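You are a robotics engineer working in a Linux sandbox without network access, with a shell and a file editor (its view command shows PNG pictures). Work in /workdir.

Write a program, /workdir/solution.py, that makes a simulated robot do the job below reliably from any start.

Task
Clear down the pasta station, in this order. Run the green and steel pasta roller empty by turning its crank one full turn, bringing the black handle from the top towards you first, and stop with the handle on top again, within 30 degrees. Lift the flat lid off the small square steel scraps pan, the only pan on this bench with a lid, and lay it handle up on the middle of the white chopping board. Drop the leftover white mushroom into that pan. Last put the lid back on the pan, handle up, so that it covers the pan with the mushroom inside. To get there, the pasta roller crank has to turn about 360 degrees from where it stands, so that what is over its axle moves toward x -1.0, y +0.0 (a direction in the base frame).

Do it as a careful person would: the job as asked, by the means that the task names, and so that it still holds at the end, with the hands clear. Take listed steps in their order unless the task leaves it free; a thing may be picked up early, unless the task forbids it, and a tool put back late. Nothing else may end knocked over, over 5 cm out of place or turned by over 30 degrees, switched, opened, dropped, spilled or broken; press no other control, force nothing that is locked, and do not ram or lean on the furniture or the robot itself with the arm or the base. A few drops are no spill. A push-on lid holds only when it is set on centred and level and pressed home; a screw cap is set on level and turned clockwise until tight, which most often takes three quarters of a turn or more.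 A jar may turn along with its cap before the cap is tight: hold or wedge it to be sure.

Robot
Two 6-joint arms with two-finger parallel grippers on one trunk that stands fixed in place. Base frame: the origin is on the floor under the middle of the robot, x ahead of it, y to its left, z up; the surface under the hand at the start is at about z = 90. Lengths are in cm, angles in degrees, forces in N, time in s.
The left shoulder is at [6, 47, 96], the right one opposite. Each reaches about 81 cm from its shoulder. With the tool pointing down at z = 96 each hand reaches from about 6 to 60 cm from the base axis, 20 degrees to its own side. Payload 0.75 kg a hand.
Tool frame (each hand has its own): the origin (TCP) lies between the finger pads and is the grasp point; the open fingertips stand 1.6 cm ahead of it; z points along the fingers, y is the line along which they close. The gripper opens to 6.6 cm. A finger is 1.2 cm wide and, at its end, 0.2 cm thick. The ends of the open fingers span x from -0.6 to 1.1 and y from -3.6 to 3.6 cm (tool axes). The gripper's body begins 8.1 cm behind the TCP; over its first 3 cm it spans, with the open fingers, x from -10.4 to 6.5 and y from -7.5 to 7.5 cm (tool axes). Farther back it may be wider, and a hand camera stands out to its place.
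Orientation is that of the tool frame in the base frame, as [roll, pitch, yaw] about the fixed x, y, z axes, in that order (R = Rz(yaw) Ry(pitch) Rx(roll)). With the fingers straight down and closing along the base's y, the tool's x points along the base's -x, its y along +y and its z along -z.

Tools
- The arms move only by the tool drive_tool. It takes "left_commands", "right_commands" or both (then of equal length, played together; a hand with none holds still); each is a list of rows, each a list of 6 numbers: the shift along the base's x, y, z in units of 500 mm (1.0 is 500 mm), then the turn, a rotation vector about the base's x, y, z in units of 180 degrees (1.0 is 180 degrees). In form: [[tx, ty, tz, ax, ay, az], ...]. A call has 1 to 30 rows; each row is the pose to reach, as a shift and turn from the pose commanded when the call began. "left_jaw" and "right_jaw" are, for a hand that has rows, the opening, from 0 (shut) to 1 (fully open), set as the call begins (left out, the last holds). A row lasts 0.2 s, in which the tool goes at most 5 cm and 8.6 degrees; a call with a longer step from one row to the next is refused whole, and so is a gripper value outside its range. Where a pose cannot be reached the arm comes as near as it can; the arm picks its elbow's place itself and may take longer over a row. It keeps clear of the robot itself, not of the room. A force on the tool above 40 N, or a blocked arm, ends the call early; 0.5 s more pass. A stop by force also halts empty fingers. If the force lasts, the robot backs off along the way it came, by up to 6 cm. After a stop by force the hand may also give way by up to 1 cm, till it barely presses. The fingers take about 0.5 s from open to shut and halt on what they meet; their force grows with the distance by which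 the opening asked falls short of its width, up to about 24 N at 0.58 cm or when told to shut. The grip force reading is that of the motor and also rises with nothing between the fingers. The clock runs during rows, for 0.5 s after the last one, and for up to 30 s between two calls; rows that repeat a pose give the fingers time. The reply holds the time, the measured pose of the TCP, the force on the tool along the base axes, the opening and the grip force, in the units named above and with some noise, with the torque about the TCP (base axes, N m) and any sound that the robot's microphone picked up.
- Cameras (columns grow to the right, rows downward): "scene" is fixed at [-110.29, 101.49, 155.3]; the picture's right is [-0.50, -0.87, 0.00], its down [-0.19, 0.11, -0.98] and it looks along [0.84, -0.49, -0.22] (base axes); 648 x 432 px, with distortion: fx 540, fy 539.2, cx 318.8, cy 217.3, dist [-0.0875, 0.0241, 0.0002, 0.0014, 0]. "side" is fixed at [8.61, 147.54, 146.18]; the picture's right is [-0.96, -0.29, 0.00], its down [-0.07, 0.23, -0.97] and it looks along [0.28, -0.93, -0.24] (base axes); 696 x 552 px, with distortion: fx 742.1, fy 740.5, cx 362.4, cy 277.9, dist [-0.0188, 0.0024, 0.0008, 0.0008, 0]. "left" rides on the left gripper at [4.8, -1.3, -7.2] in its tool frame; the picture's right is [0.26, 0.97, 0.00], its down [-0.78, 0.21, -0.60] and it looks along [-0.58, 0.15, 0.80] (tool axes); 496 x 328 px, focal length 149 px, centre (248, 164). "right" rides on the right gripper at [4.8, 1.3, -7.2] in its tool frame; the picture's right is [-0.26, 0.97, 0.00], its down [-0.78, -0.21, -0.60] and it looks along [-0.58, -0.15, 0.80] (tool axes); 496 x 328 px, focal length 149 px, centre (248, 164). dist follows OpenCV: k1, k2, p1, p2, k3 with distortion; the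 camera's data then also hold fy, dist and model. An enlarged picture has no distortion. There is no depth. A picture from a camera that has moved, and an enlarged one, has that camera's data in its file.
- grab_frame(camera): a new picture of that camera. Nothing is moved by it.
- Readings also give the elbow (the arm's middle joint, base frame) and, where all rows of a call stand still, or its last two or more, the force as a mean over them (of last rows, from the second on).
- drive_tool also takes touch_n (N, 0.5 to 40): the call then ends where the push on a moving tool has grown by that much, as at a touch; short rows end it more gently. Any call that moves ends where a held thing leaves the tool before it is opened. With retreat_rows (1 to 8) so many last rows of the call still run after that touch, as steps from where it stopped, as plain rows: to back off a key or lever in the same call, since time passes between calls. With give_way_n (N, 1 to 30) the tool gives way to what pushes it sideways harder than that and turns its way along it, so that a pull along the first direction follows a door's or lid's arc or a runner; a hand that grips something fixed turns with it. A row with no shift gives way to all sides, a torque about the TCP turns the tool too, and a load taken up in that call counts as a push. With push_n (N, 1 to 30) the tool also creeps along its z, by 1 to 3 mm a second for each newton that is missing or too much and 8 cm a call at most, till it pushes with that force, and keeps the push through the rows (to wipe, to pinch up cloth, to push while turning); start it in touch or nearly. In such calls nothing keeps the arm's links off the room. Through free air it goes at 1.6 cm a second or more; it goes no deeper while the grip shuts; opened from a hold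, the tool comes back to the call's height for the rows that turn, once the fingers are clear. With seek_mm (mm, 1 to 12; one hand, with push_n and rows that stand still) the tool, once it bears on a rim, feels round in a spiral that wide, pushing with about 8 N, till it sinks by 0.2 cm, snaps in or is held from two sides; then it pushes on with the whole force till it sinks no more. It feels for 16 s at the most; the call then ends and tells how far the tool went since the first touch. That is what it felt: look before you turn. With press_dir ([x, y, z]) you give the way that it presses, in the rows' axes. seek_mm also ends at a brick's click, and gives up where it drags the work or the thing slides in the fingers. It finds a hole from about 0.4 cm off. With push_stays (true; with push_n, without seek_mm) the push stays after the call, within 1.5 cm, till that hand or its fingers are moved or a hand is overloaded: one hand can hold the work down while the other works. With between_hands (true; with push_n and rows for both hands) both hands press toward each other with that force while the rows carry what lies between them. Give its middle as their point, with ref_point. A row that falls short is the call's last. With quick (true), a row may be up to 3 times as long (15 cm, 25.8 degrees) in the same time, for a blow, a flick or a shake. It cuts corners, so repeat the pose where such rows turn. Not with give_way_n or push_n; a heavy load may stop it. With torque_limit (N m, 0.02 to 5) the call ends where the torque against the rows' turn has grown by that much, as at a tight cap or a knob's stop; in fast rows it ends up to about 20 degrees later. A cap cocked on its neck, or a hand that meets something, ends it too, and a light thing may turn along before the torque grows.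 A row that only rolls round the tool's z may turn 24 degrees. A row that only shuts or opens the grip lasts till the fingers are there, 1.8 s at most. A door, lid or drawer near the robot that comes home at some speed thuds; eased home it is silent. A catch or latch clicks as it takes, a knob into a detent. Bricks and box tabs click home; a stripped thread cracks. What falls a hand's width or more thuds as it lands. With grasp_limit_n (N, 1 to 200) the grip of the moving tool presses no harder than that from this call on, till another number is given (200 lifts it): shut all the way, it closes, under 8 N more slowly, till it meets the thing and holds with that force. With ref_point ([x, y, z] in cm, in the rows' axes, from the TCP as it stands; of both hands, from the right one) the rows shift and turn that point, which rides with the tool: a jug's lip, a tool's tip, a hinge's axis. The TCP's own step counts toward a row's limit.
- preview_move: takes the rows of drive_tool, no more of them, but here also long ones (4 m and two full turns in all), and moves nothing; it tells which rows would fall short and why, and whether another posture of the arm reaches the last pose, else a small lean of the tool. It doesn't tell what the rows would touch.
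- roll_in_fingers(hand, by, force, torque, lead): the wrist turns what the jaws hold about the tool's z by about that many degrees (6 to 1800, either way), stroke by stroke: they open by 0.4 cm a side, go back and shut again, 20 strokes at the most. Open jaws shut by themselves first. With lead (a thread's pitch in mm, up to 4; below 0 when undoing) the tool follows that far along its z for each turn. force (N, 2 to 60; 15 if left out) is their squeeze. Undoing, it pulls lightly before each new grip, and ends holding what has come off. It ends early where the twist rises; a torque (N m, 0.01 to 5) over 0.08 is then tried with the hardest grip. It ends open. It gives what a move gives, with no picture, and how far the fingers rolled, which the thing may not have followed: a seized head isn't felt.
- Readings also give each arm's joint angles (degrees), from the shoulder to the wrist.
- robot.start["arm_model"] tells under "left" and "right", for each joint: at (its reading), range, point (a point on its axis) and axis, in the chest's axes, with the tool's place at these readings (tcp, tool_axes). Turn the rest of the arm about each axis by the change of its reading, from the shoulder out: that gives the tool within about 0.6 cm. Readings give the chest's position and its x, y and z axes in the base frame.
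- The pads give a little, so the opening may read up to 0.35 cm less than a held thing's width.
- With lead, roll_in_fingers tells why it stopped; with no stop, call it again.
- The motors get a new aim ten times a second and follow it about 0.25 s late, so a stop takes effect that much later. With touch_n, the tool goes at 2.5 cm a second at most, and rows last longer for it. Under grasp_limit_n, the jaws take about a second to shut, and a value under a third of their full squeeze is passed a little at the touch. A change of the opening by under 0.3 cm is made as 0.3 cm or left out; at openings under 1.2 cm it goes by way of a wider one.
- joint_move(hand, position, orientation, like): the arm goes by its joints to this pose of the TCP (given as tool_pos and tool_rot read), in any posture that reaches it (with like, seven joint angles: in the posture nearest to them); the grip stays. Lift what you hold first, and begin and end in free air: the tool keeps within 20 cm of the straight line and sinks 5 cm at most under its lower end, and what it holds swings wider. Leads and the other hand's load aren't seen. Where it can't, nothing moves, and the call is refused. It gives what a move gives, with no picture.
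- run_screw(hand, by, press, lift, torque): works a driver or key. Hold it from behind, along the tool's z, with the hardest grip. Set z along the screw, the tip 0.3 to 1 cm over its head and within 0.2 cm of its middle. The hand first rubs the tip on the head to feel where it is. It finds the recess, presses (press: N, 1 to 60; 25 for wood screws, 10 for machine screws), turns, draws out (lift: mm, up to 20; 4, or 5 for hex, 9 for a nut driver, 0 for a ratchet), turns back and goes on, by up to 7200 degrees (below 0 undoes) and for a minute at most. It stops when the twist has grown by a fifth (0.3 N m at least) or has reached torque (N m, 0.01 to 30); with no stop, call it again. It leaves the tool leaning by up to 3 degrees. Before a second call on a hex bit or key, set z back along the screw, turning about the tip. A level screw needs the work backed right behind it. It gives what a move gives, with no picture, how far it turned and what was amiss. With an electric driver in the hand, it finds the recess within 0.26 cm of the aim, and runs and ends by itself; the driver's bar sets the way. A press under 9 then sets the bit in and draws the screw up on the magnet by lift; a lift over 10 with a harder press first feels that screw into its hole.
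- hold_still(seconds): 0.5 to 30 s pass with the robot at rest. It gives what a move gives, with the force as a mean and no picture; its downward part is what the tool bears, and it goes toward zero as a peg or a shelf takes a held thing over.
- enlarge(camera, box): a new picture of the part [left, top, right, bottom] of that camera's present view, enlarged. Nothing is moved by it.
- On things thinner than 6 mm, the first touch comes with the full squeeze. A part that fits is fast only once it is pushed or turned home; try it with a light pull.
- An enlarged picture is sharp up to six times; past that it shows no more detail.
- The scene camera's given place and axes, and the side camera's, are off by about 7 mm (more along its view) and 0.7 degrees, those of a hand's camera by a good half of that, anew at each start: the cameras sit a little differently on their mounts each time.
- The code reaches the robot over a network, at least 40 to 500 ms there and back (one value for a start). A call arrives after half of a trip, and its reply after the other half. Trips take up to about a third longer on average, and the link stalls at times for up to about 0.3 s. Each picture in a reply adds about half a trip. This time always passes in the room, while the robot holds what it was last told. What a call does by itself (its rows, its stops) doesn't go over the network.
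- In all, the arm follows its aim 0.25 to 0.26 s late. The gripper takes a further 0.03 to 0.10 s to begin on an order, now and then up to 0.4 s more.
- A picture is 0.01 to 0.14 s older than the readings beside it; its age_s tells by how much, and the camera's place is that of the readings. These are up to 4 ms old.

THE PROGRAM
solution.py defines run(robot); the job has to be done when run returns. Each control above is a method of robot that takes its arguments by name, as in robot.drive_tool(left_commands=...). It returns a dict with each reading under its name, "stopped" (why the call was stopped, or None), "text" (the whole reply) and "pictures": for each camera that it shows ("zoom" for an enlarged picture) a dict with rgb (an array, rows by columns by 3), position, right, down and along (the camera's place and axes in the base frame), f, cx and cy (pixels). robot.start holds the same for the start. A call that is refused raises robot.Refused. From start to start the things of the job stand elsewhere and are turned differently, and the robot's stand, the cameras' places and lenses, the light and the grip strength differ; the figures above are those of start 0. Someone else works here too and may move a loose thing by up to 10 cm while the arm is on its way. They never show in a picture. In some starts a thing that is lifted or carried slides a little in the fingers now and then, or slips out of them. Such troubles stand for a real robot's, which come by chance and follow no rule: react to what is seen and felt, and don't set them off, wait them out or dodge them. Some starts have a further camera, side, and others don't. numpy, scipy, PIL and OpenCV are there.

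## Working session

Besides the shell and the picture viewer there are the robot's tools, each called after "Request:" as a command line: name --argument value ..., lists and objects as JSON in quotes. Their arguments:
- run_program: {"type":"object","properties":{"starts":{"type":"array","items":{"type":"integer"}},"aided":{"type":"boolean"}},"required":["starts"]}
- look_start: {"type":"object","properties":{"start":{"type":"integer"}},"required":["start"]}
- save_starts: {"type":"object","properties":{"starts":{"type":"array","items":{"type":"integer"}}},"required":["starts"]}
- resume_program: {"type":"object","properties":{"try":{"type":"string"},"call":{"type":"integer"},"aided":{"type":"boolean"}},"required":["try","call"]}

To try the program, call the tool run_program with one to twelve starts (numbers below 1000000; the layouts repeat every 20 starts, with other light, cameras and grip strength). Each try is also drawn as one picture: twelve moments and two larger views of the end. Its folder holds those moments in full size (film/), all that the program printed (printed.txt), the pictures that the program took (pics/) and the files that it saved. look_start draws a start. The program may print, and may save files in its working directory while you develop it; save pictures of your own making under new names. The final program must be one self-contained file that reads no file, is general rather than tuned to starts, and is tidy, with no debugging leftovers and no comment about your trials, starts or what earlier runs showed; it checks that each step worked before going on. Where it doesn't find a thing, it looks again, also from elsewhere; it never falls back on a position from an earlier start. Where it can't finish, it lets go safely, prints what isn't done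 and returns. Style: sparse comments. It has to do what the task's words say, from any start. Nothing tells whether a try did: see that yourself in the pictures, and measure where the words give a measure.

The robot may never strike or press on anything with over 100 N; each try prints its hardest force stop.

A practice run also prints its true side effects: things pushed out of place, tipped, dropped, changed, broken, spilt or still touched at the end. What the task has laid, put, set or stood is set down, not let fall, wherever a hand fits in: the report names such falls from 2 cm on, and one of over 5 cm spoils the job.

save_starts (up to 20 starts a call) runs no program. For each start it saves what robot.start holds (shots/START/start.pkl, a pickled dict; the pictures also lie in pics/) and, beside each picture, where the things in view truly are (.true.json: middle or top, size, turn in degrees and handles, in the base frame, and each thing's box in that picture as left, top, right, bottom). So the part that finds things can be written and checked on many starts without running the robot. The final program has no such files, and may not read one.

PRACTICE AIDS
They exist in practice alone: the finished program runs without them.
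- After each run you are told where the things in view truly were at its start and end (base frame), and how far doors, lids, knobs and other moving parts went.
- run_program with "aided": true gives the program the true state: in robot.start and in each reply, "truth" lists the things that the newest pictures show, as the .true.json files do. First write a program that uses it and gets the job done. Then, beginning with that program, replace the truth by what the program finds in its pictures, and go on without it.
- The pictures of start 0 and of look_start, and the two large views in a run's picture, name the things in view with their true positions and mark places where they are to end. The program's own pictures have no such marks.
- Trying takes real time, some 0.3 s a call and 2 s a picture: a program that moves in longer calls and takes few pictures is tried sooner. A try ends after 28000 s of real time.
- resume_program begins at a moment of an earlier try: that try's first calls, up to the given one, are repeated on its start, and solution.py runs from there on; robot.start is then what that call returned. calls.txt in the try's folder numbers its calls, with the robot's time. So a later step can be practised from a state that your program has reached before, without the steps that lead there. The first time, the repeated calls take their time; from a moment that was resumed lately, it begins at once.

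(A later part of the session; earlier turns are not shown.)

```bash
cd /workdir && wc -l src/*.py && cat src/a_base.py src/b_view.py
```

```text
   85 src/a_base.py
  214 src/b_view.py
  197 src/c_things.py
  189 src/d_arm.py
  356 src/e_job.py
   39 src/t_crank.py
   31 src/t_fric.py
   66 src/t_log.py
   18 src/t_sag.py
   11 src/t_tcp.py
   12 src/t_truth.py
 1218 total
import cv2
import numpy as np
from scipy.spatial.transform import Rotation

# A pose is [x, y, z, yaw, roll, pitch]; a tool pose with no turn has the fingers straight down.
BENCH = 90.0
BOARD_TOP = BENCH + 1.2
PAN_TOP = BENCH + 6.5
LID_THICKNESS, LID_BAR = 0.3, 2.35
CRANK_RADIUS, CRANK_HEIGHT = 9.4, 11.5
CAP_MIDDLE = 1.25
FINGERTIP, FULL_OPENING = 1.6, 6.6
UP = np.array([0.0, 0.0, 1.0])
DOWN = np.diag([-1.0, 1.0, -1.0])
HAND_CAMERA = {"left": np.array([4.8, -1.3, -7.2]), "right": np.array([4.8, 1.3, -7.2])}
BINS = 12


class Stuck(Exception):
    """The job cannot go on."""


def unit(v):
    return v / (np.linalg.norm(v, axis=-1, keepdims=True) + 1e-9)


def grid(*ranges):
    return np.stack(np.meshgrid(*ranges, indexing="ij"), -1).reshape(-1, len(ranges)).astype(float)


def attitude(poses):
    angles = np.asarray(poses, float)[..., 3:]
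    turns = Rotation.from_euler("zxy", angles.reshape(-1, 3), degrees=True)
    return turns.as_matrix().reshape(angles.shape + (3,))


def pose_of(position, axes):
    angles = Rotation.from_matrix(axes.reshape(-1, 3, 3)).as_euler("zxy", degrees=True)
    return np.concatenate([position, angles.reshape(position.shape)], -1)


def carried(poses, points):
    """Points given in the frame of each pose, in the base frame."""
    return points @ np.swapaxes(attitude(poses), -1, -2) + poses[..., None, :3]


def compose(frame, local):
    axes, local = attitude(frame), np.asarray(local, float)
    return pose_of(frame[..., :3] + (axes @ local[..., :3, None])[..., 0], axes @ attitude(local))


def relative(frame, pose):
    axes = attitude(frame).T
    return pose_of(axes @ (pose[:3] - frame[:3]), axes @ attitude(pose))


def raised(poses, height):
    return poses + np.array([0, 0, height, 0, 0, 0])


def at_height(pose, height):
    return raised(pose, height - pose[2])


def backed(poses, distance):
    return compose(poses, [0, 0, distance, 0, 0, 0])


def apart(a, b):
    return np.linalg.norm(a[..., :2] - b[..., :2], axis=-1)


def path(poses, step=3.0, turn=6.0):
    """The way on from the first pose through the others, in small steps."""
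    parts = []
    for a, b in zip(poses, poses[1:]):
        count = int(max(np.linalg.norm(b[:3] - a[:3]) / step, np.abs(b[3:] - a[3:]).sum() / turn)) + 1
        parts.append(np.linspace(a, b, count + 1)[1:])
    return np.vstack(parts)


def wrapped(angle, period):
    return (angle + period / 2) % period - period / 2


def finger_mask(rays, origin, width):
    """Which rays (tool axes) from the hand's camera meet a finger."""
    hit = np.zeros(rays.shape[:-1], bool)
    for reach in np.arange(1.0, 12.0, 0.25):
        x, y, z = np.moveaxis(origin + reach * rays, -1, 0)
        half = np.interp(z, [-4.7, 1.9], [2.8, 0.75])
        inner, outer = np.interp(z, [-4.7, 1.9], [0.3, -0.25]), np.interp(z, [-4.7, 1.9], [2.7, 0.45])
        side = np.abs(y) - width / 2
        hit |= (z < 1.9) & (np.abs(x) < half) & (side > inner) & (side < outer)
    return hit


class View:
    """A picture with its camera; `axes` holds right, down and along as columns."""

    def __init__(self, picture):
        self.rgb = picture["rgb"]
        self.f, self.centre = picture["f"], np.array([picture["cx"], picture["cy"]]) - 0.5
        self.position = np.array(picture["position"], float)
        self.axes = np.column_stack([picture[k] for k in ("right", "down", "along")])
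        self.size = np.array(self.rgb.shape[1::-1])
        if "dist" in picture:
            lens = np.array([[self.f, 0, self.centre[0]], [0, self.f, self.centre[1]], [0, 0, 1]])
            self.rgb = cv2.undistort(self.rgb, lens, np.array(picture["dist"], float))
        self.clear = np.ones(self.rgb.shape[:2], np.float32)
        self.cache = {}

    def hide_fingers(self, origin, tool_axes, width):
        pixels = np.stack(np.meshgrid(*(np.arange(1.5, n, 4) for n in self.size)), -1)
        hit = finger_mask(self.rays(pixels) @ tool_axes, origin, width)
        self.clear = cv2.resize(1 - hit.astype(np.float32), tuple(self.size))

    def rays(self, pixels):
        xy = (np.asarray(pixels, float) - self.centre) / self.f
        return unit(np.concatenate([xy, np.ones_like(xy[..., :1])], -1) @ self.axes.T)

    def project(self, points):
        local = (points - self.position) @ self.axes
        pixels = self.centre + self.f * local[..., :2] / np.maximum(local[..., 2:], 1e-3)
        return np.clip(pixels, -9999, 9999)

    def eye(self, pose):
        return attitude(pose).T @ (self.position - pose[:3])

    def slack(self, point, cm):
        return int(np.clip(cm * self.f / np.linalg.norm(point[:3] - self.position), 3, 14))

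    def edges(self, channel, slack):
        """How much each pixel looks like an edge in each direction, to within `slack` pixels."""
        if (channel, slack) not in self.cache:
            if slack:
                disc = cv2.getStructuringElement(cv2.MORPH_ELLIPSE, (2 * slack + 1,) * 2)
                maps = [cv2.GaussianBlur(cv2.dilate(m, disc), (0, 0), 0.5 + slack / 2)
                        for m in np.split(self.edges(channel, 0), BINS)]
                maps = [m * self.clear + 0.3 * (1 - self.clear) for m in maps]
            else:
                maps = edge_maps(channel(self.rgb.astype(np.float32)))
                maps = [m * self.clear + 0.15 * (1 - self.clear) for m in maps]
            self.cache[channel, slack] = np.vstack(maps)
        return self.cache[channel, slack]

    def frames(self, pixels):
        return ((pixels > 2) & (pixels < self.size - 3)).all(-1)

    def sees(self, pixels):
        u, v = np.moveaxis(np.clip(pixels, 0, self.size - 1).astype(int), -1, 0)
        return self.frames(pixels) & (self.clear[v, u] > 0.5)

    def lines(self):
        """The straight edges: their planes' normals, their middles' rays and their angles' spreads."""
        gray = (255 * (self.rgb.mean(2) / 255) ** 0.7).astype(np.uint8)
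        gray = cv2.resize(gray, None, fx=2, fy=2, interpolation=cv2.INTER_CUBIC)
        found = cv2.createLineSegmentDetector(scale=0.6, quant=1.0).detect(gray)[0]
        ends = np.zeros((0, 2, 2)) if found is None else found.reshape(-1, 2, 2) / 2 - 0.25
        length = np.linalg.norm(ends[:, 0] - ends[:, 1], axis=1)
        u, v = np.clip(ends.mean(1), 0, self.size - 1).astype(int).T
        keep = (length > 12) & (self.clear[v, u] > 0.5)
        a, b = self.rays(ends[keep, 0]), self.rays(ends[keep, 1])
        return unit(np.cross(a, b)), unit(a + b), 0.004 + 0.45 / length[keep]


def misfit(lines, directions):
    normal, middle, _ = lines
    return normal @ directions / np.sqrt(1.02 - (middle @ directions) ** 2)


def line_support(lines, directions, slack):
    spread = lines[2]
    off = np.abs(misfit(lines, directions)).min(-1) / np.hypot(spread, slack)
    return (np.exp(-0.5 * off ** 2) / spread).sum(-1)


def room_axes(view):
    """The room's axes; a turn within the fixed camera's own error counts as none."""
    yaws = np.arange(-45, 45, 0.1)
    frames = attitude(grid(0, 0, 0, yaws, 0, 0))
    best = np.argmax(line_support(view.lines(), frames, 0.008))
    return frames[best] if abs(yaws[best]) > 2 else np.eye(3)


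def true_up(view, room):
    """The turn that brings the picture's straight edges in line with the room."""
    lines = view.lines()
    steps = np.radians(np.arange(-9, 9.1, 1.5))
    tries = grid(steps, steps, steps)
    support = line_support(lines, Rotation.from_rotvec(tries).as_matrix() @ room, 0.015)
    guess = tries[np.argmax(support * (1 - 4 * (tries ** 2).sum(1)))]
    normal, middle, spread = lines
    for slack in np.geomspace(0.015, 0.002, 10):
        directions = Rotation.from_rotvec(guess).as_matrix() @ room
        offs = misfit(lines, directions)
        nearest = np.abs(offs).argmin(1)
        off, along = offs[np.arange(len(offs)), nearest], directions.T[nearest]
        slope = np.cross(along, normal) / np.sqrt(1.02 - (middle * along).sum(1) ** 2)[:, None]
        weight = np.exp(-0.25 * off ** 2 / (spread ** 2 + slack ** 2)) / spread ** 2
        firmness = slope.T @ (weight[:, None] * slope) + np.eye(3) / 0.05 ** 2
        guess = guess - np.linalg.solve(firmness, slope.T @ (weight * off) + guess / 0.05 ** 2)
    return Rotation.from_rotvec(-guess).as_matrix(), np.degrees(np.linalg.eigvalsh(firmness)[0] ** -0.5)


def brightness(rgb):
    return 16 * np.sqrt(rgb.mean(2) + 10)


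def greenness(rgb):
    red, green, blue = np.moveaxis(cv2.GaussianBlur(rgb, (0, 0), 0.8), -1, 0)
    return 100 * np.clip(((green + blue) / 2 - red) / (green + 20), 0.12, 0.35) * (green > 0.9 * blue)


def edge_maps(image):
    x, y = np.meshgrid(np.arange(-9, 10), np.arange(-9, 10))
    steps = []
    for angle in np.arange(BINS) * np.pi / BINS:
        along, across = x * np.cos(angle) + y * np.sin(angle), y * np.cos(angle) - x * np.sin(angle)
        kernel = across * np.exp(-0.5 * (along / 3.5) ** 2 - 0.5 * (across / 1.1) ** 2)
        steps.append(np.abs(cv2.filter2D(image, -1, kernel / np.abs(kernel).sum(), borderType=cv2.BORDER_REPLICATE)))
    strongest = np.max(steps, 0)
    usual = cv2.GaussianBlur(strongest, (0, 0), 5) + 0.5 * np.percentile(strongest, 30) + 0.05
    return [np.tanh(np.maximum(step / usual - 0.6, 0)) for step in steps]


class Shape:
    """Edges (ends, radius, channel, weight) and the solid blocks (low and high corners) that hide them."""

    def __init__(self, edges, blocks=()):
        self.edges, self.blocks = edges, blocks

    def outline(self, spacing, eye=None):
        """Points, tangents, channels and weights of the edges; with an eye, only those that show from it."""
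        parts = []
        for a, b, radius, channel, weight in self.edges:
            a, b = np.array(a, float), np.array(b, float)
            length = np.linalg.norm(b - a)
            count = max(1, round(length * weight / spacing))
            points = a + (b - a) * (np.arange(count)[:, None] + 0.5) / count
            tangent = np.tile((b - a) / length, (count, 1))
            sides = [0]
            if radius and eye is not None:
                sides = [s * radius * unit(np.cross(tangent, points - eye)) for s in (1, -1)]
            parts += [(points + side, tangent, np.full(count, channel)) for side in sides]
        points, tangents, channels = (np.concatenate(column) for column in zip(*parts))
        keep = np.ones(len(points), bool)
        start = np.where(channels == greenness, -np.inf, 0)  # green shows no edge in front of green
        for low, high in self.blocks if eye is not None else ():
            crossing = (np.array([low, high])[:, None] - points) / (eye - points + 1e-9)
            keep &= np.maximum(crossing.min(0).max(1), start) > crossing.max(0).min(1)
        return points[keep], tangents[keep], channels[keep]


def evidence(view, outline, poses, slack):
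    """The edge strength at each outline point for each pose [x, y, z, yaw, roll, pitch]."""
    points, tangents, channels = outline
    axes = (view.axes.T @ attitude(poses)).astype(np.float32)
    shift = ((poses[:, :3] - view.position) @ view.axes).astype(np.float32)
    x, y, z = (axes @ points.T.astype(np.float32) + shift[:, :, None]).transpose(1, 0, 2)
    dx, dy, dz = (axes @ tangents.T.astype(np.float32)).transpose(1, 0, 2)
    z = np.maximum(z, 0.1)
    u, v = x / z * view.f + view.centre[0], y / z * view.f + view.centre[1]
    layer = np.rint(np.arctan2(dy * z - y * dz, dx * z - x * dz) * (BINS / np.pi)) % BINS
    inside = (u > 1) & (u < view.size[0] - 2) & (v > 1) & (v < view.size[1] - 2)
    u, v = u.astype(np.float32), (v + layer * view.size[1]).astype(np.float32)
    strength = np.zeros(u.shape, np.float32)
    for channel in set(channels):
        part = channels == channel
        strength[:, part] = cv2.remap(view.edges(channel, slack), u[:, part].copy(), v[:, part].copy(),
                                      cv2.INTER_LINEAR)
    return np.where(inside, strength, 0.3 if slack else 0.15)


def refine(view, shape, pose, spread, anchor, stiffness, slacks, tries=300):
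    """Climbs to the best fit near `pose`; `stiffness` says how far each part may stray from `anchor`."""
    dice = np.random.default_rng(0)
    pose, cover = np.array(pose, float), np.diag(np.square(spread))
    for slack in slacks:
        outline = shape.outline(0.9 if slack else 0.45, view.eye(pose))
        for _ in range(4 if slack else 9):
            poses = dice.multivariate_normal(pose, cover, tries)
            merit = evidence(view, outline, poses, slack).mean(1)
            merit -= 0.01 * np.square((poses - anchor) / stiffness).sum(1)
            best = poses[np.argsort(merit)[-tries // 8:]]
            cover = 0.3 * cover + 0.7 * (best - pose).T @ (best - pose) / len(best)
            pose = best.mean(0)
    return pose


def quality(view, shape, pose):
    """How well the edges that show lie on edges of the picture; less where few of them show."""
    outline = shape.outline(0.45, view.eye(pose))
    seen = view.sees(view.project(carried(pose, outline[0])))
    if not seen.any():
        return 0.0
    return evidence(view, outline, pose[None], 0)[0, seen].mean() * min(1, 0.3 + 1.5 * seen.mean())
```

```bash
cd /workdir && cat src/c_things.py src/d_arm.py
```

```text
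def edges(corners, radius=0.0, channel=brightness, weight=1):
    return [(a, b, radius, channel, weight) for a, b in zip(corners, corners[1:])]


def rectangle(half_x, half_y, z, x=0.0, y=0.0):
    return [(x + i * half_x, y + j * half_y, z) for i, j in ((1, 1), (-1, 1), (-1, -1), (1, -1), (1, 1))]


def rounded(half_x, half_y, radius):
    quarter = [(half_x, half_y - radius), (half_x - 0.3 * radius, half_y - 0.3 * radius), (half_x - radius, half_y)]
    half = quarter + [(-x, y) for x, y in quarter[::-1]]
    return [(x, y, 0) for x, y in half + [(-x, -y) for x, y in half] + half[:1]]


def finger_edges(side):
    return (edges([(-1.42, side * 4.8, 1.5), (-0.78, side * 3.49, -1.6)], weight=3)
            + edges([(1.55, side * 3.58, 2.5), (0.17, side * 3.21, -1.6)], weight=3)
            + edges([(-0.78, side * 3.49, -1.6), (-0.78, side * 3.21, -1.6), (0.17, side * 3.21, -1.6)], weight=8))


def cheek_edges(y):
    top, foot = rectangle(4.27, 0.53, 4.93, -1.47, y), rectangle(4.27, 0.53, -9.7, -1.47, y)
    return edges(top, 0.59, greenness) + [(a, b, 0.59, greenness, 1) for a, b in zip(top[1:], foot[1:])]


def crank_edges():
    end = [(1.02 * np.sin(a), -8.5, CRANK_RADIUS + 1.02 * np.cos(a)) for a in np.linspace(0, 2 * np.pi, 9)]
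    arm = [((x, y, 1), (x, y, 8.3), 0, brightness, 1) for x in (-0.62, 0.62) for y in (-1.85, -1.39)]
    return arm + edges(end, weight=3) + edges([(0, -1.9, CRANK_RADIUS), (0, -8.5, CRANK_RADIUS)], 1.02, weight=3)


# Frames: the crank's pivot, the middle of the lid's and the board's top, the middle of the pan's rim.
FINGERS = Shape(finger_edges(1) + finger_edges(-1))
CRANK = Shape(crank_edges(), [((-0.59, -1.82, 0), (0.59, -1.42, 10)), ((-0.7, -8.45, 8.7), (0.7, -1.9, 10.1))])
CHEEKS = Shape(cheek_edges(1.3) + cheek_edges(20.7),
               [((-6.14, y - 0.93, -10.3), (3.2, y + 0.93, 5.33)) for y in (1.3, 20.7)])
ROLLER = Shape(CHEEKS.edges + CRANK.edges, CHEEKS.blocks + CRANK.blocks)
BOW = [(-2.48, 0, 0), (-2.48, 0, 1.65), (-1.78, 0, LID_BAR), (1.78, 0, LID_BAR), (2.48, 0, 1.65), (2.48, 0, 0)]
LID = Shape(edges(rectangle(8.7, 8.0, 0)) + edges(BOW, 0.37, weight=2))
PAN = Shape(edges(rounded(7.58, 6.9, 1)) + edges(rounded(8.63, 7.95, 2)) + edges(rectangle(6.53, 5.66, -6)),
            [((-8.6, -7.9, -6.5), (-7.7, 7.9, -0.1)), ((7.7, -7.9, -6.5), (8.6, 7.9, -0.1)),
             ((-8.6, -7.9, -6.5), (8.6, -7.0, -0.1)), ((-8.6, 7.0, -6.5), (8.6, 7.9, -0.1))])
BOARD = Shape(edges(rectangle(13, 18, 0), weight=0.7) + edges(rectangle(13, 18, -1.2), weight=0.4),
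              [((-12.9, -17.9, -1.15), (12.9, 17.9, -0.05))])
# Each shape, the heights and turns in which it may rest, and the least quality of a true fit.
THINGS = {
    "roller": (ROLLER, [BENCH + CRANK_HEIGHT], np.arange(-40, 41, 8), 0.5),
    "lid": (LID, np.array([PAN_TOP, BOARD_TOP, BENCH]) + LID_THICKNESS, np.arange(-90, 90, 9), 0.47),
    "pan": (PAN, [PAN_TOP], np.arange(-90, 90, 9), 0.52),
    "board": (BOARD, [BOARD_TOP], np.arange(-90, 90, 6), 0.62),
}


def tilted(pose):
    return np.hypot(*pose[4:]) > 3


def around(pose, reach, step, turns):
    steps = np.arange(-reach, reach + step / 2, step)
    return pose + grid(steps, steps, 0, turns, 0, 0)


def well_seen(view, poses):
    points = poses[:, :3]
    return poses[view.frames(view.project(points)) & (unit(points - view.position)[:, 2] < -0.3)]


def bench_places(step, *rest):
    return grid(np.arange(18, 86, step), np.arange(-60, 80, step), *rest)


def leaning_lids(near):
    """Poses of a lid that has fallen and lies with one side up on something."""
    tilt, way = grid([7, 16, 25], np.radians(range(0, 360, 45))).T
    middles = pose_of(np.tile(near[:3], (len(tilt), 1)), Rotation.from_rotvec(
        tilt[:, None] * np.c_[np.cos(way), np.sin(way), 0 * way], degrees=True).as_matrix())
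    middles[:, 2] = BOARD_TOP - 0.3 + 9 * np.sin(np.radians(tilt))
    return np.vstack([around(middle, 12, 1.5, np.arange(-90, 90, 10)) for middle in middles])


def fits(view, shape, poses, cm, count):
    """The best fits that start from the poses, which lie about `cm` apart."""
    if not len(poses):
        return []
    slack, outline, found = view.slack(poses.mean(0), 0.6 * cm), shape.outline(2.0), []
    merit = np.concatenate([evidence(view, outline, part, slack).mean(1)
                            for part in np.array_split(poses, len(poses) // 8000 + 1)])
    while len(found) < count and merit.max() > 0:
        best = poses[merit.argmax()]
        merit[(np.abs(poses - best) < [2 * cm, 2 * cm, 2, 12, 12, 12]).all(1)] = 0
        give = np.array([3, 3, 1.5, 15, 8, 8] if tilted(best) else [3, 3, 0.3, 15, 0.4, 0.4])
        spread = np.minimum(0.7 * give, [0.6 * cm, 0.6 * cm, 0.6, 3, 3, 3])
        found.append(refine(view, shape, best, spread, best, give, (slack, slack // 2, 0)))
    return found


def spot(arm, name, at):
    """The pose of a thing in the picture of the arm's camera, or None; `at` holds what was seen before."""
    view = arm.look()
    if name == "mushroom":
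        return spot_mushroom(arm, view, at)
    (shape, heights, turns, least), known = THINGS[name], at.get(name)

    def merit(picture, pose):
        stays = known is not None and apart(pose, known) < 2.5 and abs(wrapped(pose[3] - known[3], 180)) < 10
        return quality(picture, shape, pose) + 0.07 * stays - 0.04 * tilted(pose)

    places = well_seen(view, bench_places(1.3, heights[:1] if known is None else heights, 0, 0, 0))
    if known is not None:
        places = places[apart(places, known) < 25]
    guesses = fits(view, shape, (places[:, None] + grid(0, 0, 0, turns, 0, 0)).reshape(-1, 6), 1.3, 8)
    if known is not None:
        guesses += fits(view, shape, around(known, 2.1, 0.7, np.arange(-8, 9, 4)), 0.7, 3)
        if name == "lid" and max(merit(view, pose) for pose in guesses) < least + 0.12:
            guesses += fits(view, shape, well_seen(view, leaning_lids(known)), 1.5, 6)
    for rough in sorted(guesses, key=lambda pose: -merit(view, pose))[:3]:
        if merit(view, rough) < least - 0.12:
            break
        zoom = arm.closer(view, carried(rough, shape.outline(2.0)[0]))
        doubt = np.linalg.norm(rough[:3] - view.position) / 15
        if not tilted(rough):
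            rough = np.r_[rough[:2], min(heights, key=lambda z: abs(z - rough[2])), rough[3], 0, 0]
        closer = fits(zoom, shape, around(rough, doubt, 0.6, np.linspace(-3, 3, 7) * doubt), 0.6, 4)
        pose = max(closer, key=lambda pose: merit(zoom, pose))
        if merit(zoom, pose) > least:
            if known is not None:
                pose[3] = known[3] + wrapped(pose[3] - known[3], 180)
            return pose if tilted(pose) else pose * [1, 1, 1, 1, 0, 0]
    return None


def crank_angle(arm, roller, near):
    """How far the crank has turned, given that it is not far from `near`; None if its handle doesn't show."""
    view, give = arm.look(), np.array([0.6, 0.6, 0.3, 1.5, 0.4, 0.4])
    pivot = refine(view, CHEEKS, roller, give, roller, give, (4, 2, 0))
    angles = near + np.arange(-60, 61, 1.5)
    poses = compose(pivot if quality(view, CHEEKS, pivot) > 0.4 else roller, grid(0, 0, 0, 0, 0, -angles))
    best = np.argmax([evidence(view, CRANK.outline(0.45, view.eye(pose)), pose[None], 3).mean() for pose in poses])
    pose = refine(view, CRANK, poses[best], give, poses[best], give, (3, 1, 0))
    return angles[best] if quality(view, CRANK, pose) > 0.4 else None


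def held_lid(arm, hold):
    """The hold on the lid as it now hangs in the fingers."""
    view, meant = arm.look(), compose(arm.pose, relative(hold, np.zeros(6)))
    pose = refine(view, LID, meant, [0.5, 0.5, 0.4, 1.5, 3, 3], meant, [1, 1, 0.7, 3, 7, 7], (8, 4, 2, 0), 600)
    return relative(pose, arm.pose) if quality(view, LID, pose) > 0.3 else hold


def warmth(view):
    """How much yellower than the steel each pixel is; glare counts as steel."""
    red, green, blue = np.moveaxis(cv2.GaussianBlur(view.rgb.astype(np.float32), (0, 0), view.f / 250), -1, 0)
    warm, glare = np.log((red + green + 20) / (2 * blue + 20)), blue > max(0.94 * blue.max(), 205)
    return np.where(glare, 0, warm - np.median(warm[~glare & (view.clear > 0.5)])).astype(np.float32)


def round_cap(view, image, poses, radii):
    """The picture's values on rings round the middle of a mushroom's cap at each pose."""
    middles = poses[:, :3] + CAP_MIDDLE * UP
    ray = unit(middles - view.position)
    across = unit(np.cross(ray, UP))[:, None]
    along = np.cross(across, ray[:, None]) * np.sqrt(0.5 + 0.5 * ray[:, None, 2:] ** 2)
    radius, angle = grid(radii, np.arange(16) * np.pi / 8).T[:, :, None]
    pixels = view.project(middles[:, None] + radius * (np.cos(angle) * across + np.sin(angle) * along))
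    return cv2.remap(image, pixels.astype(np.float32), None, cv2.INTER_LINEAR, borderMode=cv2.BORDER_REPLICATE)


def mushroom_likeness(view, poses):
    """High for a cream patch of the right size that stands alone."""
    image = warmth(view)
    inner, outer = round_cap(view, image, poses, [0.6, 1.5]), round_cap(view, image, poses, [2.9, 3.5])
    low, high = np.percentile(inner, [15, 85], axis=1)
    return low - np.maximum(np.percentile(outer, 70, axis=1), -0.02) - 2 * np.maximum(high - 0.26, 0)


def spot_mushroom(arm, view, at):
    places = bench_places(0.6, BENCH, 0, 0, 0)
    if "board" in at:
        on_board = (np.abs((places - at["board"])[:, :3] @ attitude(at["board"])) < [13, 18, 5]).all(1)
        places[on_board, 2] = BOARD_TOP
    places = well_seen(view, places)
    places = places[view.sees(view.project(places[:, :3]))]
    if not len(places):
        return None
    likeness = mushroom_likeness(view, places)
    for _ in range(3):
        if likeness.max() < 0.045:
            break
        rough = places[likeness.argmax()]
        likeness[apart(places, rough) < 4] = 0
        zoom = arm.closer(view, rough[:3] + grid([-5, 5], [-5, 5], CAP_MIDDLE))
        image, poses = np.clip(warmth(zoom), 0, 0.12), around(rough, 1.6, 0.1, 0)
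        step = round_cap(zoom, image, poses, [1.2, 1.7, 2.0]) - round_cap(zoom, image, poses, [2.3, 2.6, 2.9])
        pose = poses[step.mean(1).argmax()]
        if mushroom_likeness(zoom, pose[None])[0] > 0.06:
            return pose
    return None
def gripper_hull(width):
    """Points on the gripper's skin, in the frame of a tool pose."""
    points = [grid([-3.3, 3.3], np.linspace(-7.5, 7.5, 5), [-8.1, -10.5]), grid(6.5, [-3, 0, 3], [-7.2, -9.5]),
              grid([-5.5, -10.8], [-2.5, 2.5], [-10.5, -15]), grid([-3, 3], [-3, 3], [-15, -20])]
    for z, half, thick in ((1.6, 0.6, 0.2), (-0.5, 1.3, 1.0), (-2.6, 2.0, 1.7), (-4.7, 2.7, 2.5)):
        points.append(grid([-half, half], [-width / 2 - thick, width / 2 + thick], z))
    return np.vstack(points) @ DOWN


def clearance(poses, hull, boxes):
    """The least gap between the hull at each pose and the boxes (pose, low corner, high corner)."""
    points, gaps = carried(poses, hull), []
    for pose, low, high in boxes:
        local = (points - pose[:3]) @ attitude(pose)
        beyond = np.maximum(low - local, local - high)
        gaps.append((np.linalg.norm(np.maximum(beyond, 0), axis=-1) + np.minimum(beyond.max(-1), 0)).min(-1))
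    return np.min(gaps, 0)


class Arm:
    """One arm with its camera. Its joints' zero errors are learnt from the room's edges in the pictures."""

    LINK, HAND = 30.3, 20.0
    ALONG = np.array([[0.0, 0.0, 1.0], [0.0, 1.0, 0.0], [-1.0, 0.0, 0.0]])

    def __init__(self, robot, side, room):
        self.robot, self.side, self.room = robot, side, room
        self.shoulder = np.array([6.0, 47.0 if side == "left" else -47.0, 96.0])
        self.zeros, self.doubt = np.zeros(6), np.diag([1.2, 0.5, 0.6, 3.0, 3.0, 3.0]) ** 2
        self.mount, self.open_frames = DOWN @ HAND_CAMERA[side], []
        self.trim, self.least_width = np.zeros(6), np.inf
        self.reading = robot.start
        self.sent = self.aim = self.measured()

    def measured(self):
        turn = Rotation.from_euler("xyz", self.reading[self.side + "_tool_rot"], degrees=True)
        return pose_of(np.array(self.reading[self.side + "_tool_pos"], float), turn.as_matrix() @ DOWN)

    @property
    def pose(self):
        return self.skewed(self.measured(), self.zeros)

    @property
    def width(self):
        return self.reading[self.side + "_width"]

    @property
    def holding(self):
        return self.width > self.least_width

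    def joints(self, poses):
        """The angles of waist, shoulder, elbow, forearm, wrist and hand that reach the poses."""
        axes = attitude(poses).reshape(-1, 3, 3)
        wrist = poses[..., :3].reshape(-1, 3) + self.HAND * axes[..., 2] - self.shoulder
        stretch = np.linalg.norm(wrist, axis=1)
        waist, rise = np.arctan2(wrist[:, 1], wrist[:, 0]), np.arcsin(wrist[:, 2] / stretch)
        bend = np.arccos(np.minimum(stretch / (2 * self.LINK), 1))
        forearm = Rotation.from_euler("ZY", np.c_[waist, bend - rise])
        hand = (forearm.inv() * Rotation.from_matrix(axes @ self.ALONG)).as_euler("XYX")
        return np.degrees(np.c_[waist, rise + bend, -2 * bend, hand]).reshape(poses.shape)

    def reached(self, angles):
        q = np.radians(angles).reshape(-1, 6)
        upper = Rotation.from_euler("ZY", q[:, :2] * [1, -1])
        forearm = upper * Rotation.from_euler("Y", -q[:, 2:3])
        axes = (forearm * Rotation.from_euler("XYX", q[:, 3:])).as_matrix() @ self.ALONG.T
        wrist = self.shoulder + self.LINK * (upper.apply([1, 0, 0]) + forearm.apply([1, 0, 0]))
        return pose_of(wrist - self.HAND * axes[..., 2], axes).reshape(angles.shape)

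    def skewed(self, poses, zeros):
        """The poses with the joints off by `zeros`; the readings are right for a hand that points down."""
        usual = np.array([46, 0.6 * self.shoulder[1], 100, -0.5 * self.shoulder[1], 0, 0])
        shift = (self.reached(self.joints(usual) + zeros) - usual) * [1, 1, 1, 0, 0, 0]
        return self.reached(self.joints(poses) + zeros) - shift

    def leeway(self, poses):
        """Roughly how many cm each pose lies within the range where the arm works well."""
        stretch = np.linalg.norm(backed(poses, self.HAND)[..., :3] - self.shoulder, axis=-1)
        forearm, wrist, hand = np.abs(np.moveaxis(self.joints(poses), -1, 0)[3:])
        return np.min([58 - stretch, stretch - 22, (124 - wrist) / 2, (wrist - 12) / 2, (140 - forearm) / 4,
                       (165 - hand) / 4, (165 - np.abs(poses[..., 3])) / 4], 0)

    def commands(self, poses):
        """What to command so that the soft, sticking joints do pass through the poses."""
        at = self.joints(self.measured() + self.trim)
        lead, aims = self.joints(self.sent) - at, []
        for goal in self.joints(self.skewed(poses, -self.zeros) + self.trim):
            lever = self.LINK * np.cos(np.radians([goal[1], goal[1] + goal[2]])).sum()
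            rising = [0.2, 0.057 * lever - 0.44, 0.8, 0.2, 0.2, 0.2]
            falling = [-0.2, 0.021 * lever - 1.08, -0.1, -0.2, -0.2, -0.2]
            lead = np.clip(lead + np.where(np.abs(goal - at) > 0.1, 40 * (goal - at), 0), falling, rising)
            at = np.where(np.abs(goal - at) > 0.1, goal, at)
            aims.append(goal + lead)
        return path(np.vstack([self.sent, self.reached(np.array(aims))]), 4.5, 8.0)

    def send(self, poses, **options):
        turns = Rotation.from_matrix(attitude(poses) @ attitude(self.sent).T).as_rotvec()
        rows = np.hstack([(poses[:, :3] - self.sent[:3]) / 50, turns / np.pi])
        self.reading = self.robot.drive_tool(**{self.side + "_commands": rows.tolist()}, **options)
        self.sent = poses[-1]
        if self.reading["stopped"]:
            self.sent, self.aim, self.trim = self.measured(), self.pose, np.zeros(6)
            if "left the tool" in self.reading["stopped"]:
                self.least_width = np.inf
        return not self.reading["stopped"]

    def follow(self, *goals, step=3.0):
        """Drives through the goals; False if the robot stopped short."""
        poses = self.commands(path(np.vstack([self.aim, *goals]), step))
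        self.aim = np.vstack(goals)[-1]
        return all(self.send(part) for part in np.array_split(np.vstack([poses, poses[-1]]), len(poses) // 25 + 1))

    def settle(self, goal, step=1.0):
        """Moves to the goal and trims away what the joints still miss."""
        free = self.follow(goal, step=step)
        for _ in range(3):
            miss = goal[:3] - self.pose[:3]
            if not free or np.linalg.norm(miss) < 0.25:
                break
            self.trim[:3] = np.clip(self.trim[:3] + 0.7 * miss, -1, 1)
            free = self.follow(goal)
        return free

    def jaws(self, width, force=200):
        self.least_width = np.inf
        self.send(np.array([self.sent] * 3), grasp_limit_n=force, **{self.side + "_jaw": width / FULL_OPENING})

    def grip(self, least, most, force=200):
        """Shuts the jaws; True if they now hold something of a width within these bounds."""
        self.jaws(0, force)
        if self.width < most:
            self.least_width = least
        return self.holding

    def travel(self, goal, boxes):
        """Goes to the goal by the lowest way that keeps clear of the boxes."""
        if np.allclose(goal, self.aim):
            return
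        self.trim = np.zeros(6)
        ends, hull, routes = np.array([self.aim, goal]), gripper_hull(FULL_OPENING), []
        needed = min(3, clearance(ends, hull, boxes).min())
        for rise in (0, 5, 10, 16, 24):
            tops = ends + rise * np.c_[UP + 0.6 * unit(self.shoulder - ends[:, :3]), np.zeros((2, 3))]
            route = path([ends[0], *tops, ends[1]])
            routes.append((min(clearance(route, hull, boxes).min() - needed, self.leeway(route).min(), -0.1), route))
        if not self.follow(max(routes, key=lambda route: route[0])[1]):
            raise Stuck(f"the {self.side} arm is blocked")

    def look(self):
        """A picture from the hand's camera, with the camera's true place and axes."""
        picture = self.robot.grab_frame(camera=self.side)["pictures"][self.side]
        fix, spread = true_up(self.placed(picture), self.room)
        surprise = Rotation.from_matrix(fix).as_rotvec(degrees=True)
        nudged = attitude(self.reached(self.joints(self.measured()) + np.eye(6))) @ attitude(self.measured()).T
        axes = Rotation.from_matrix(nudged).as_rotvec(degrees=True).T
        cover = axes @ self.doubt @ axes.T + np.eye(3) * (0.3 + spread) ** 2
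        if surprise @ np.linalg.solve(cover, surprise) < 20:
            gain = self.doubt @ axes.T @ np.linalg.inv(cover)
            self.zeros = self.zeros + gain @ surprise
            self.doubt = self.doubt - gain @ axes @ self.doubt + np.eye(6) * 0.05 ** 2
        if self.width > FULL_OPENING - 0.15 and len(self.open_frames) < 10:
            self.open_frames.append(np.sqrt(picture["rgb"].astype(np.float32)))
            self.find_mount(View({**picture, "rgb": np.mean(self.open_frames, 0) ** 2}))
        return self.placed(picture)

    def find_mount(self, view):
        """Places the camera on the hand by the fingertips, which alone stay sharp in the mean of its pictures."""
        view.axes, view.position = attitude(self.measured()).T @ view.axes, DOWN @ HAND_CAMERA[self.side]
        spread = np.array([0.3, 0.3, 0.4, 0.2, 0.2, 0.2])
        fingers = refine(view, FINGERS, np.zeros(6), spread, np.zeros(6), spread, (3, 1, 0))
        self.mount = view.position - fingers[:3]

    def closer(self, view, points):
        """The part of the view round the points, enlarged."""
        pixels = np.clip(view.project(points), 0, view.size)
        low, high = pixels.min(0), pixels.max(0)
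        half = np.clip(((0.55 * (high - low) + 8) / view.size).max(), 0.1, 0.5) * view.size
        middle = np.clip((low + high) / 2, half, view.size - half)
        box = np.r_[middle - half, middle + half].tolist()
        return self.placed(self.robot.enlarge(camera=self.side, box=box)["pictures"]["zoom"])

    def placed(self, picture):
        view, read, true = View(picture), self.measured(), self.pose
        view.hide_fingers(DOWN @ self.mount, attitude(read) @ DOWN, self.width)
        view.axes = attitude(true) @ attitude(read).T @ view.axes
        view.position = carried(true, self.mount)[0]
        return view
```

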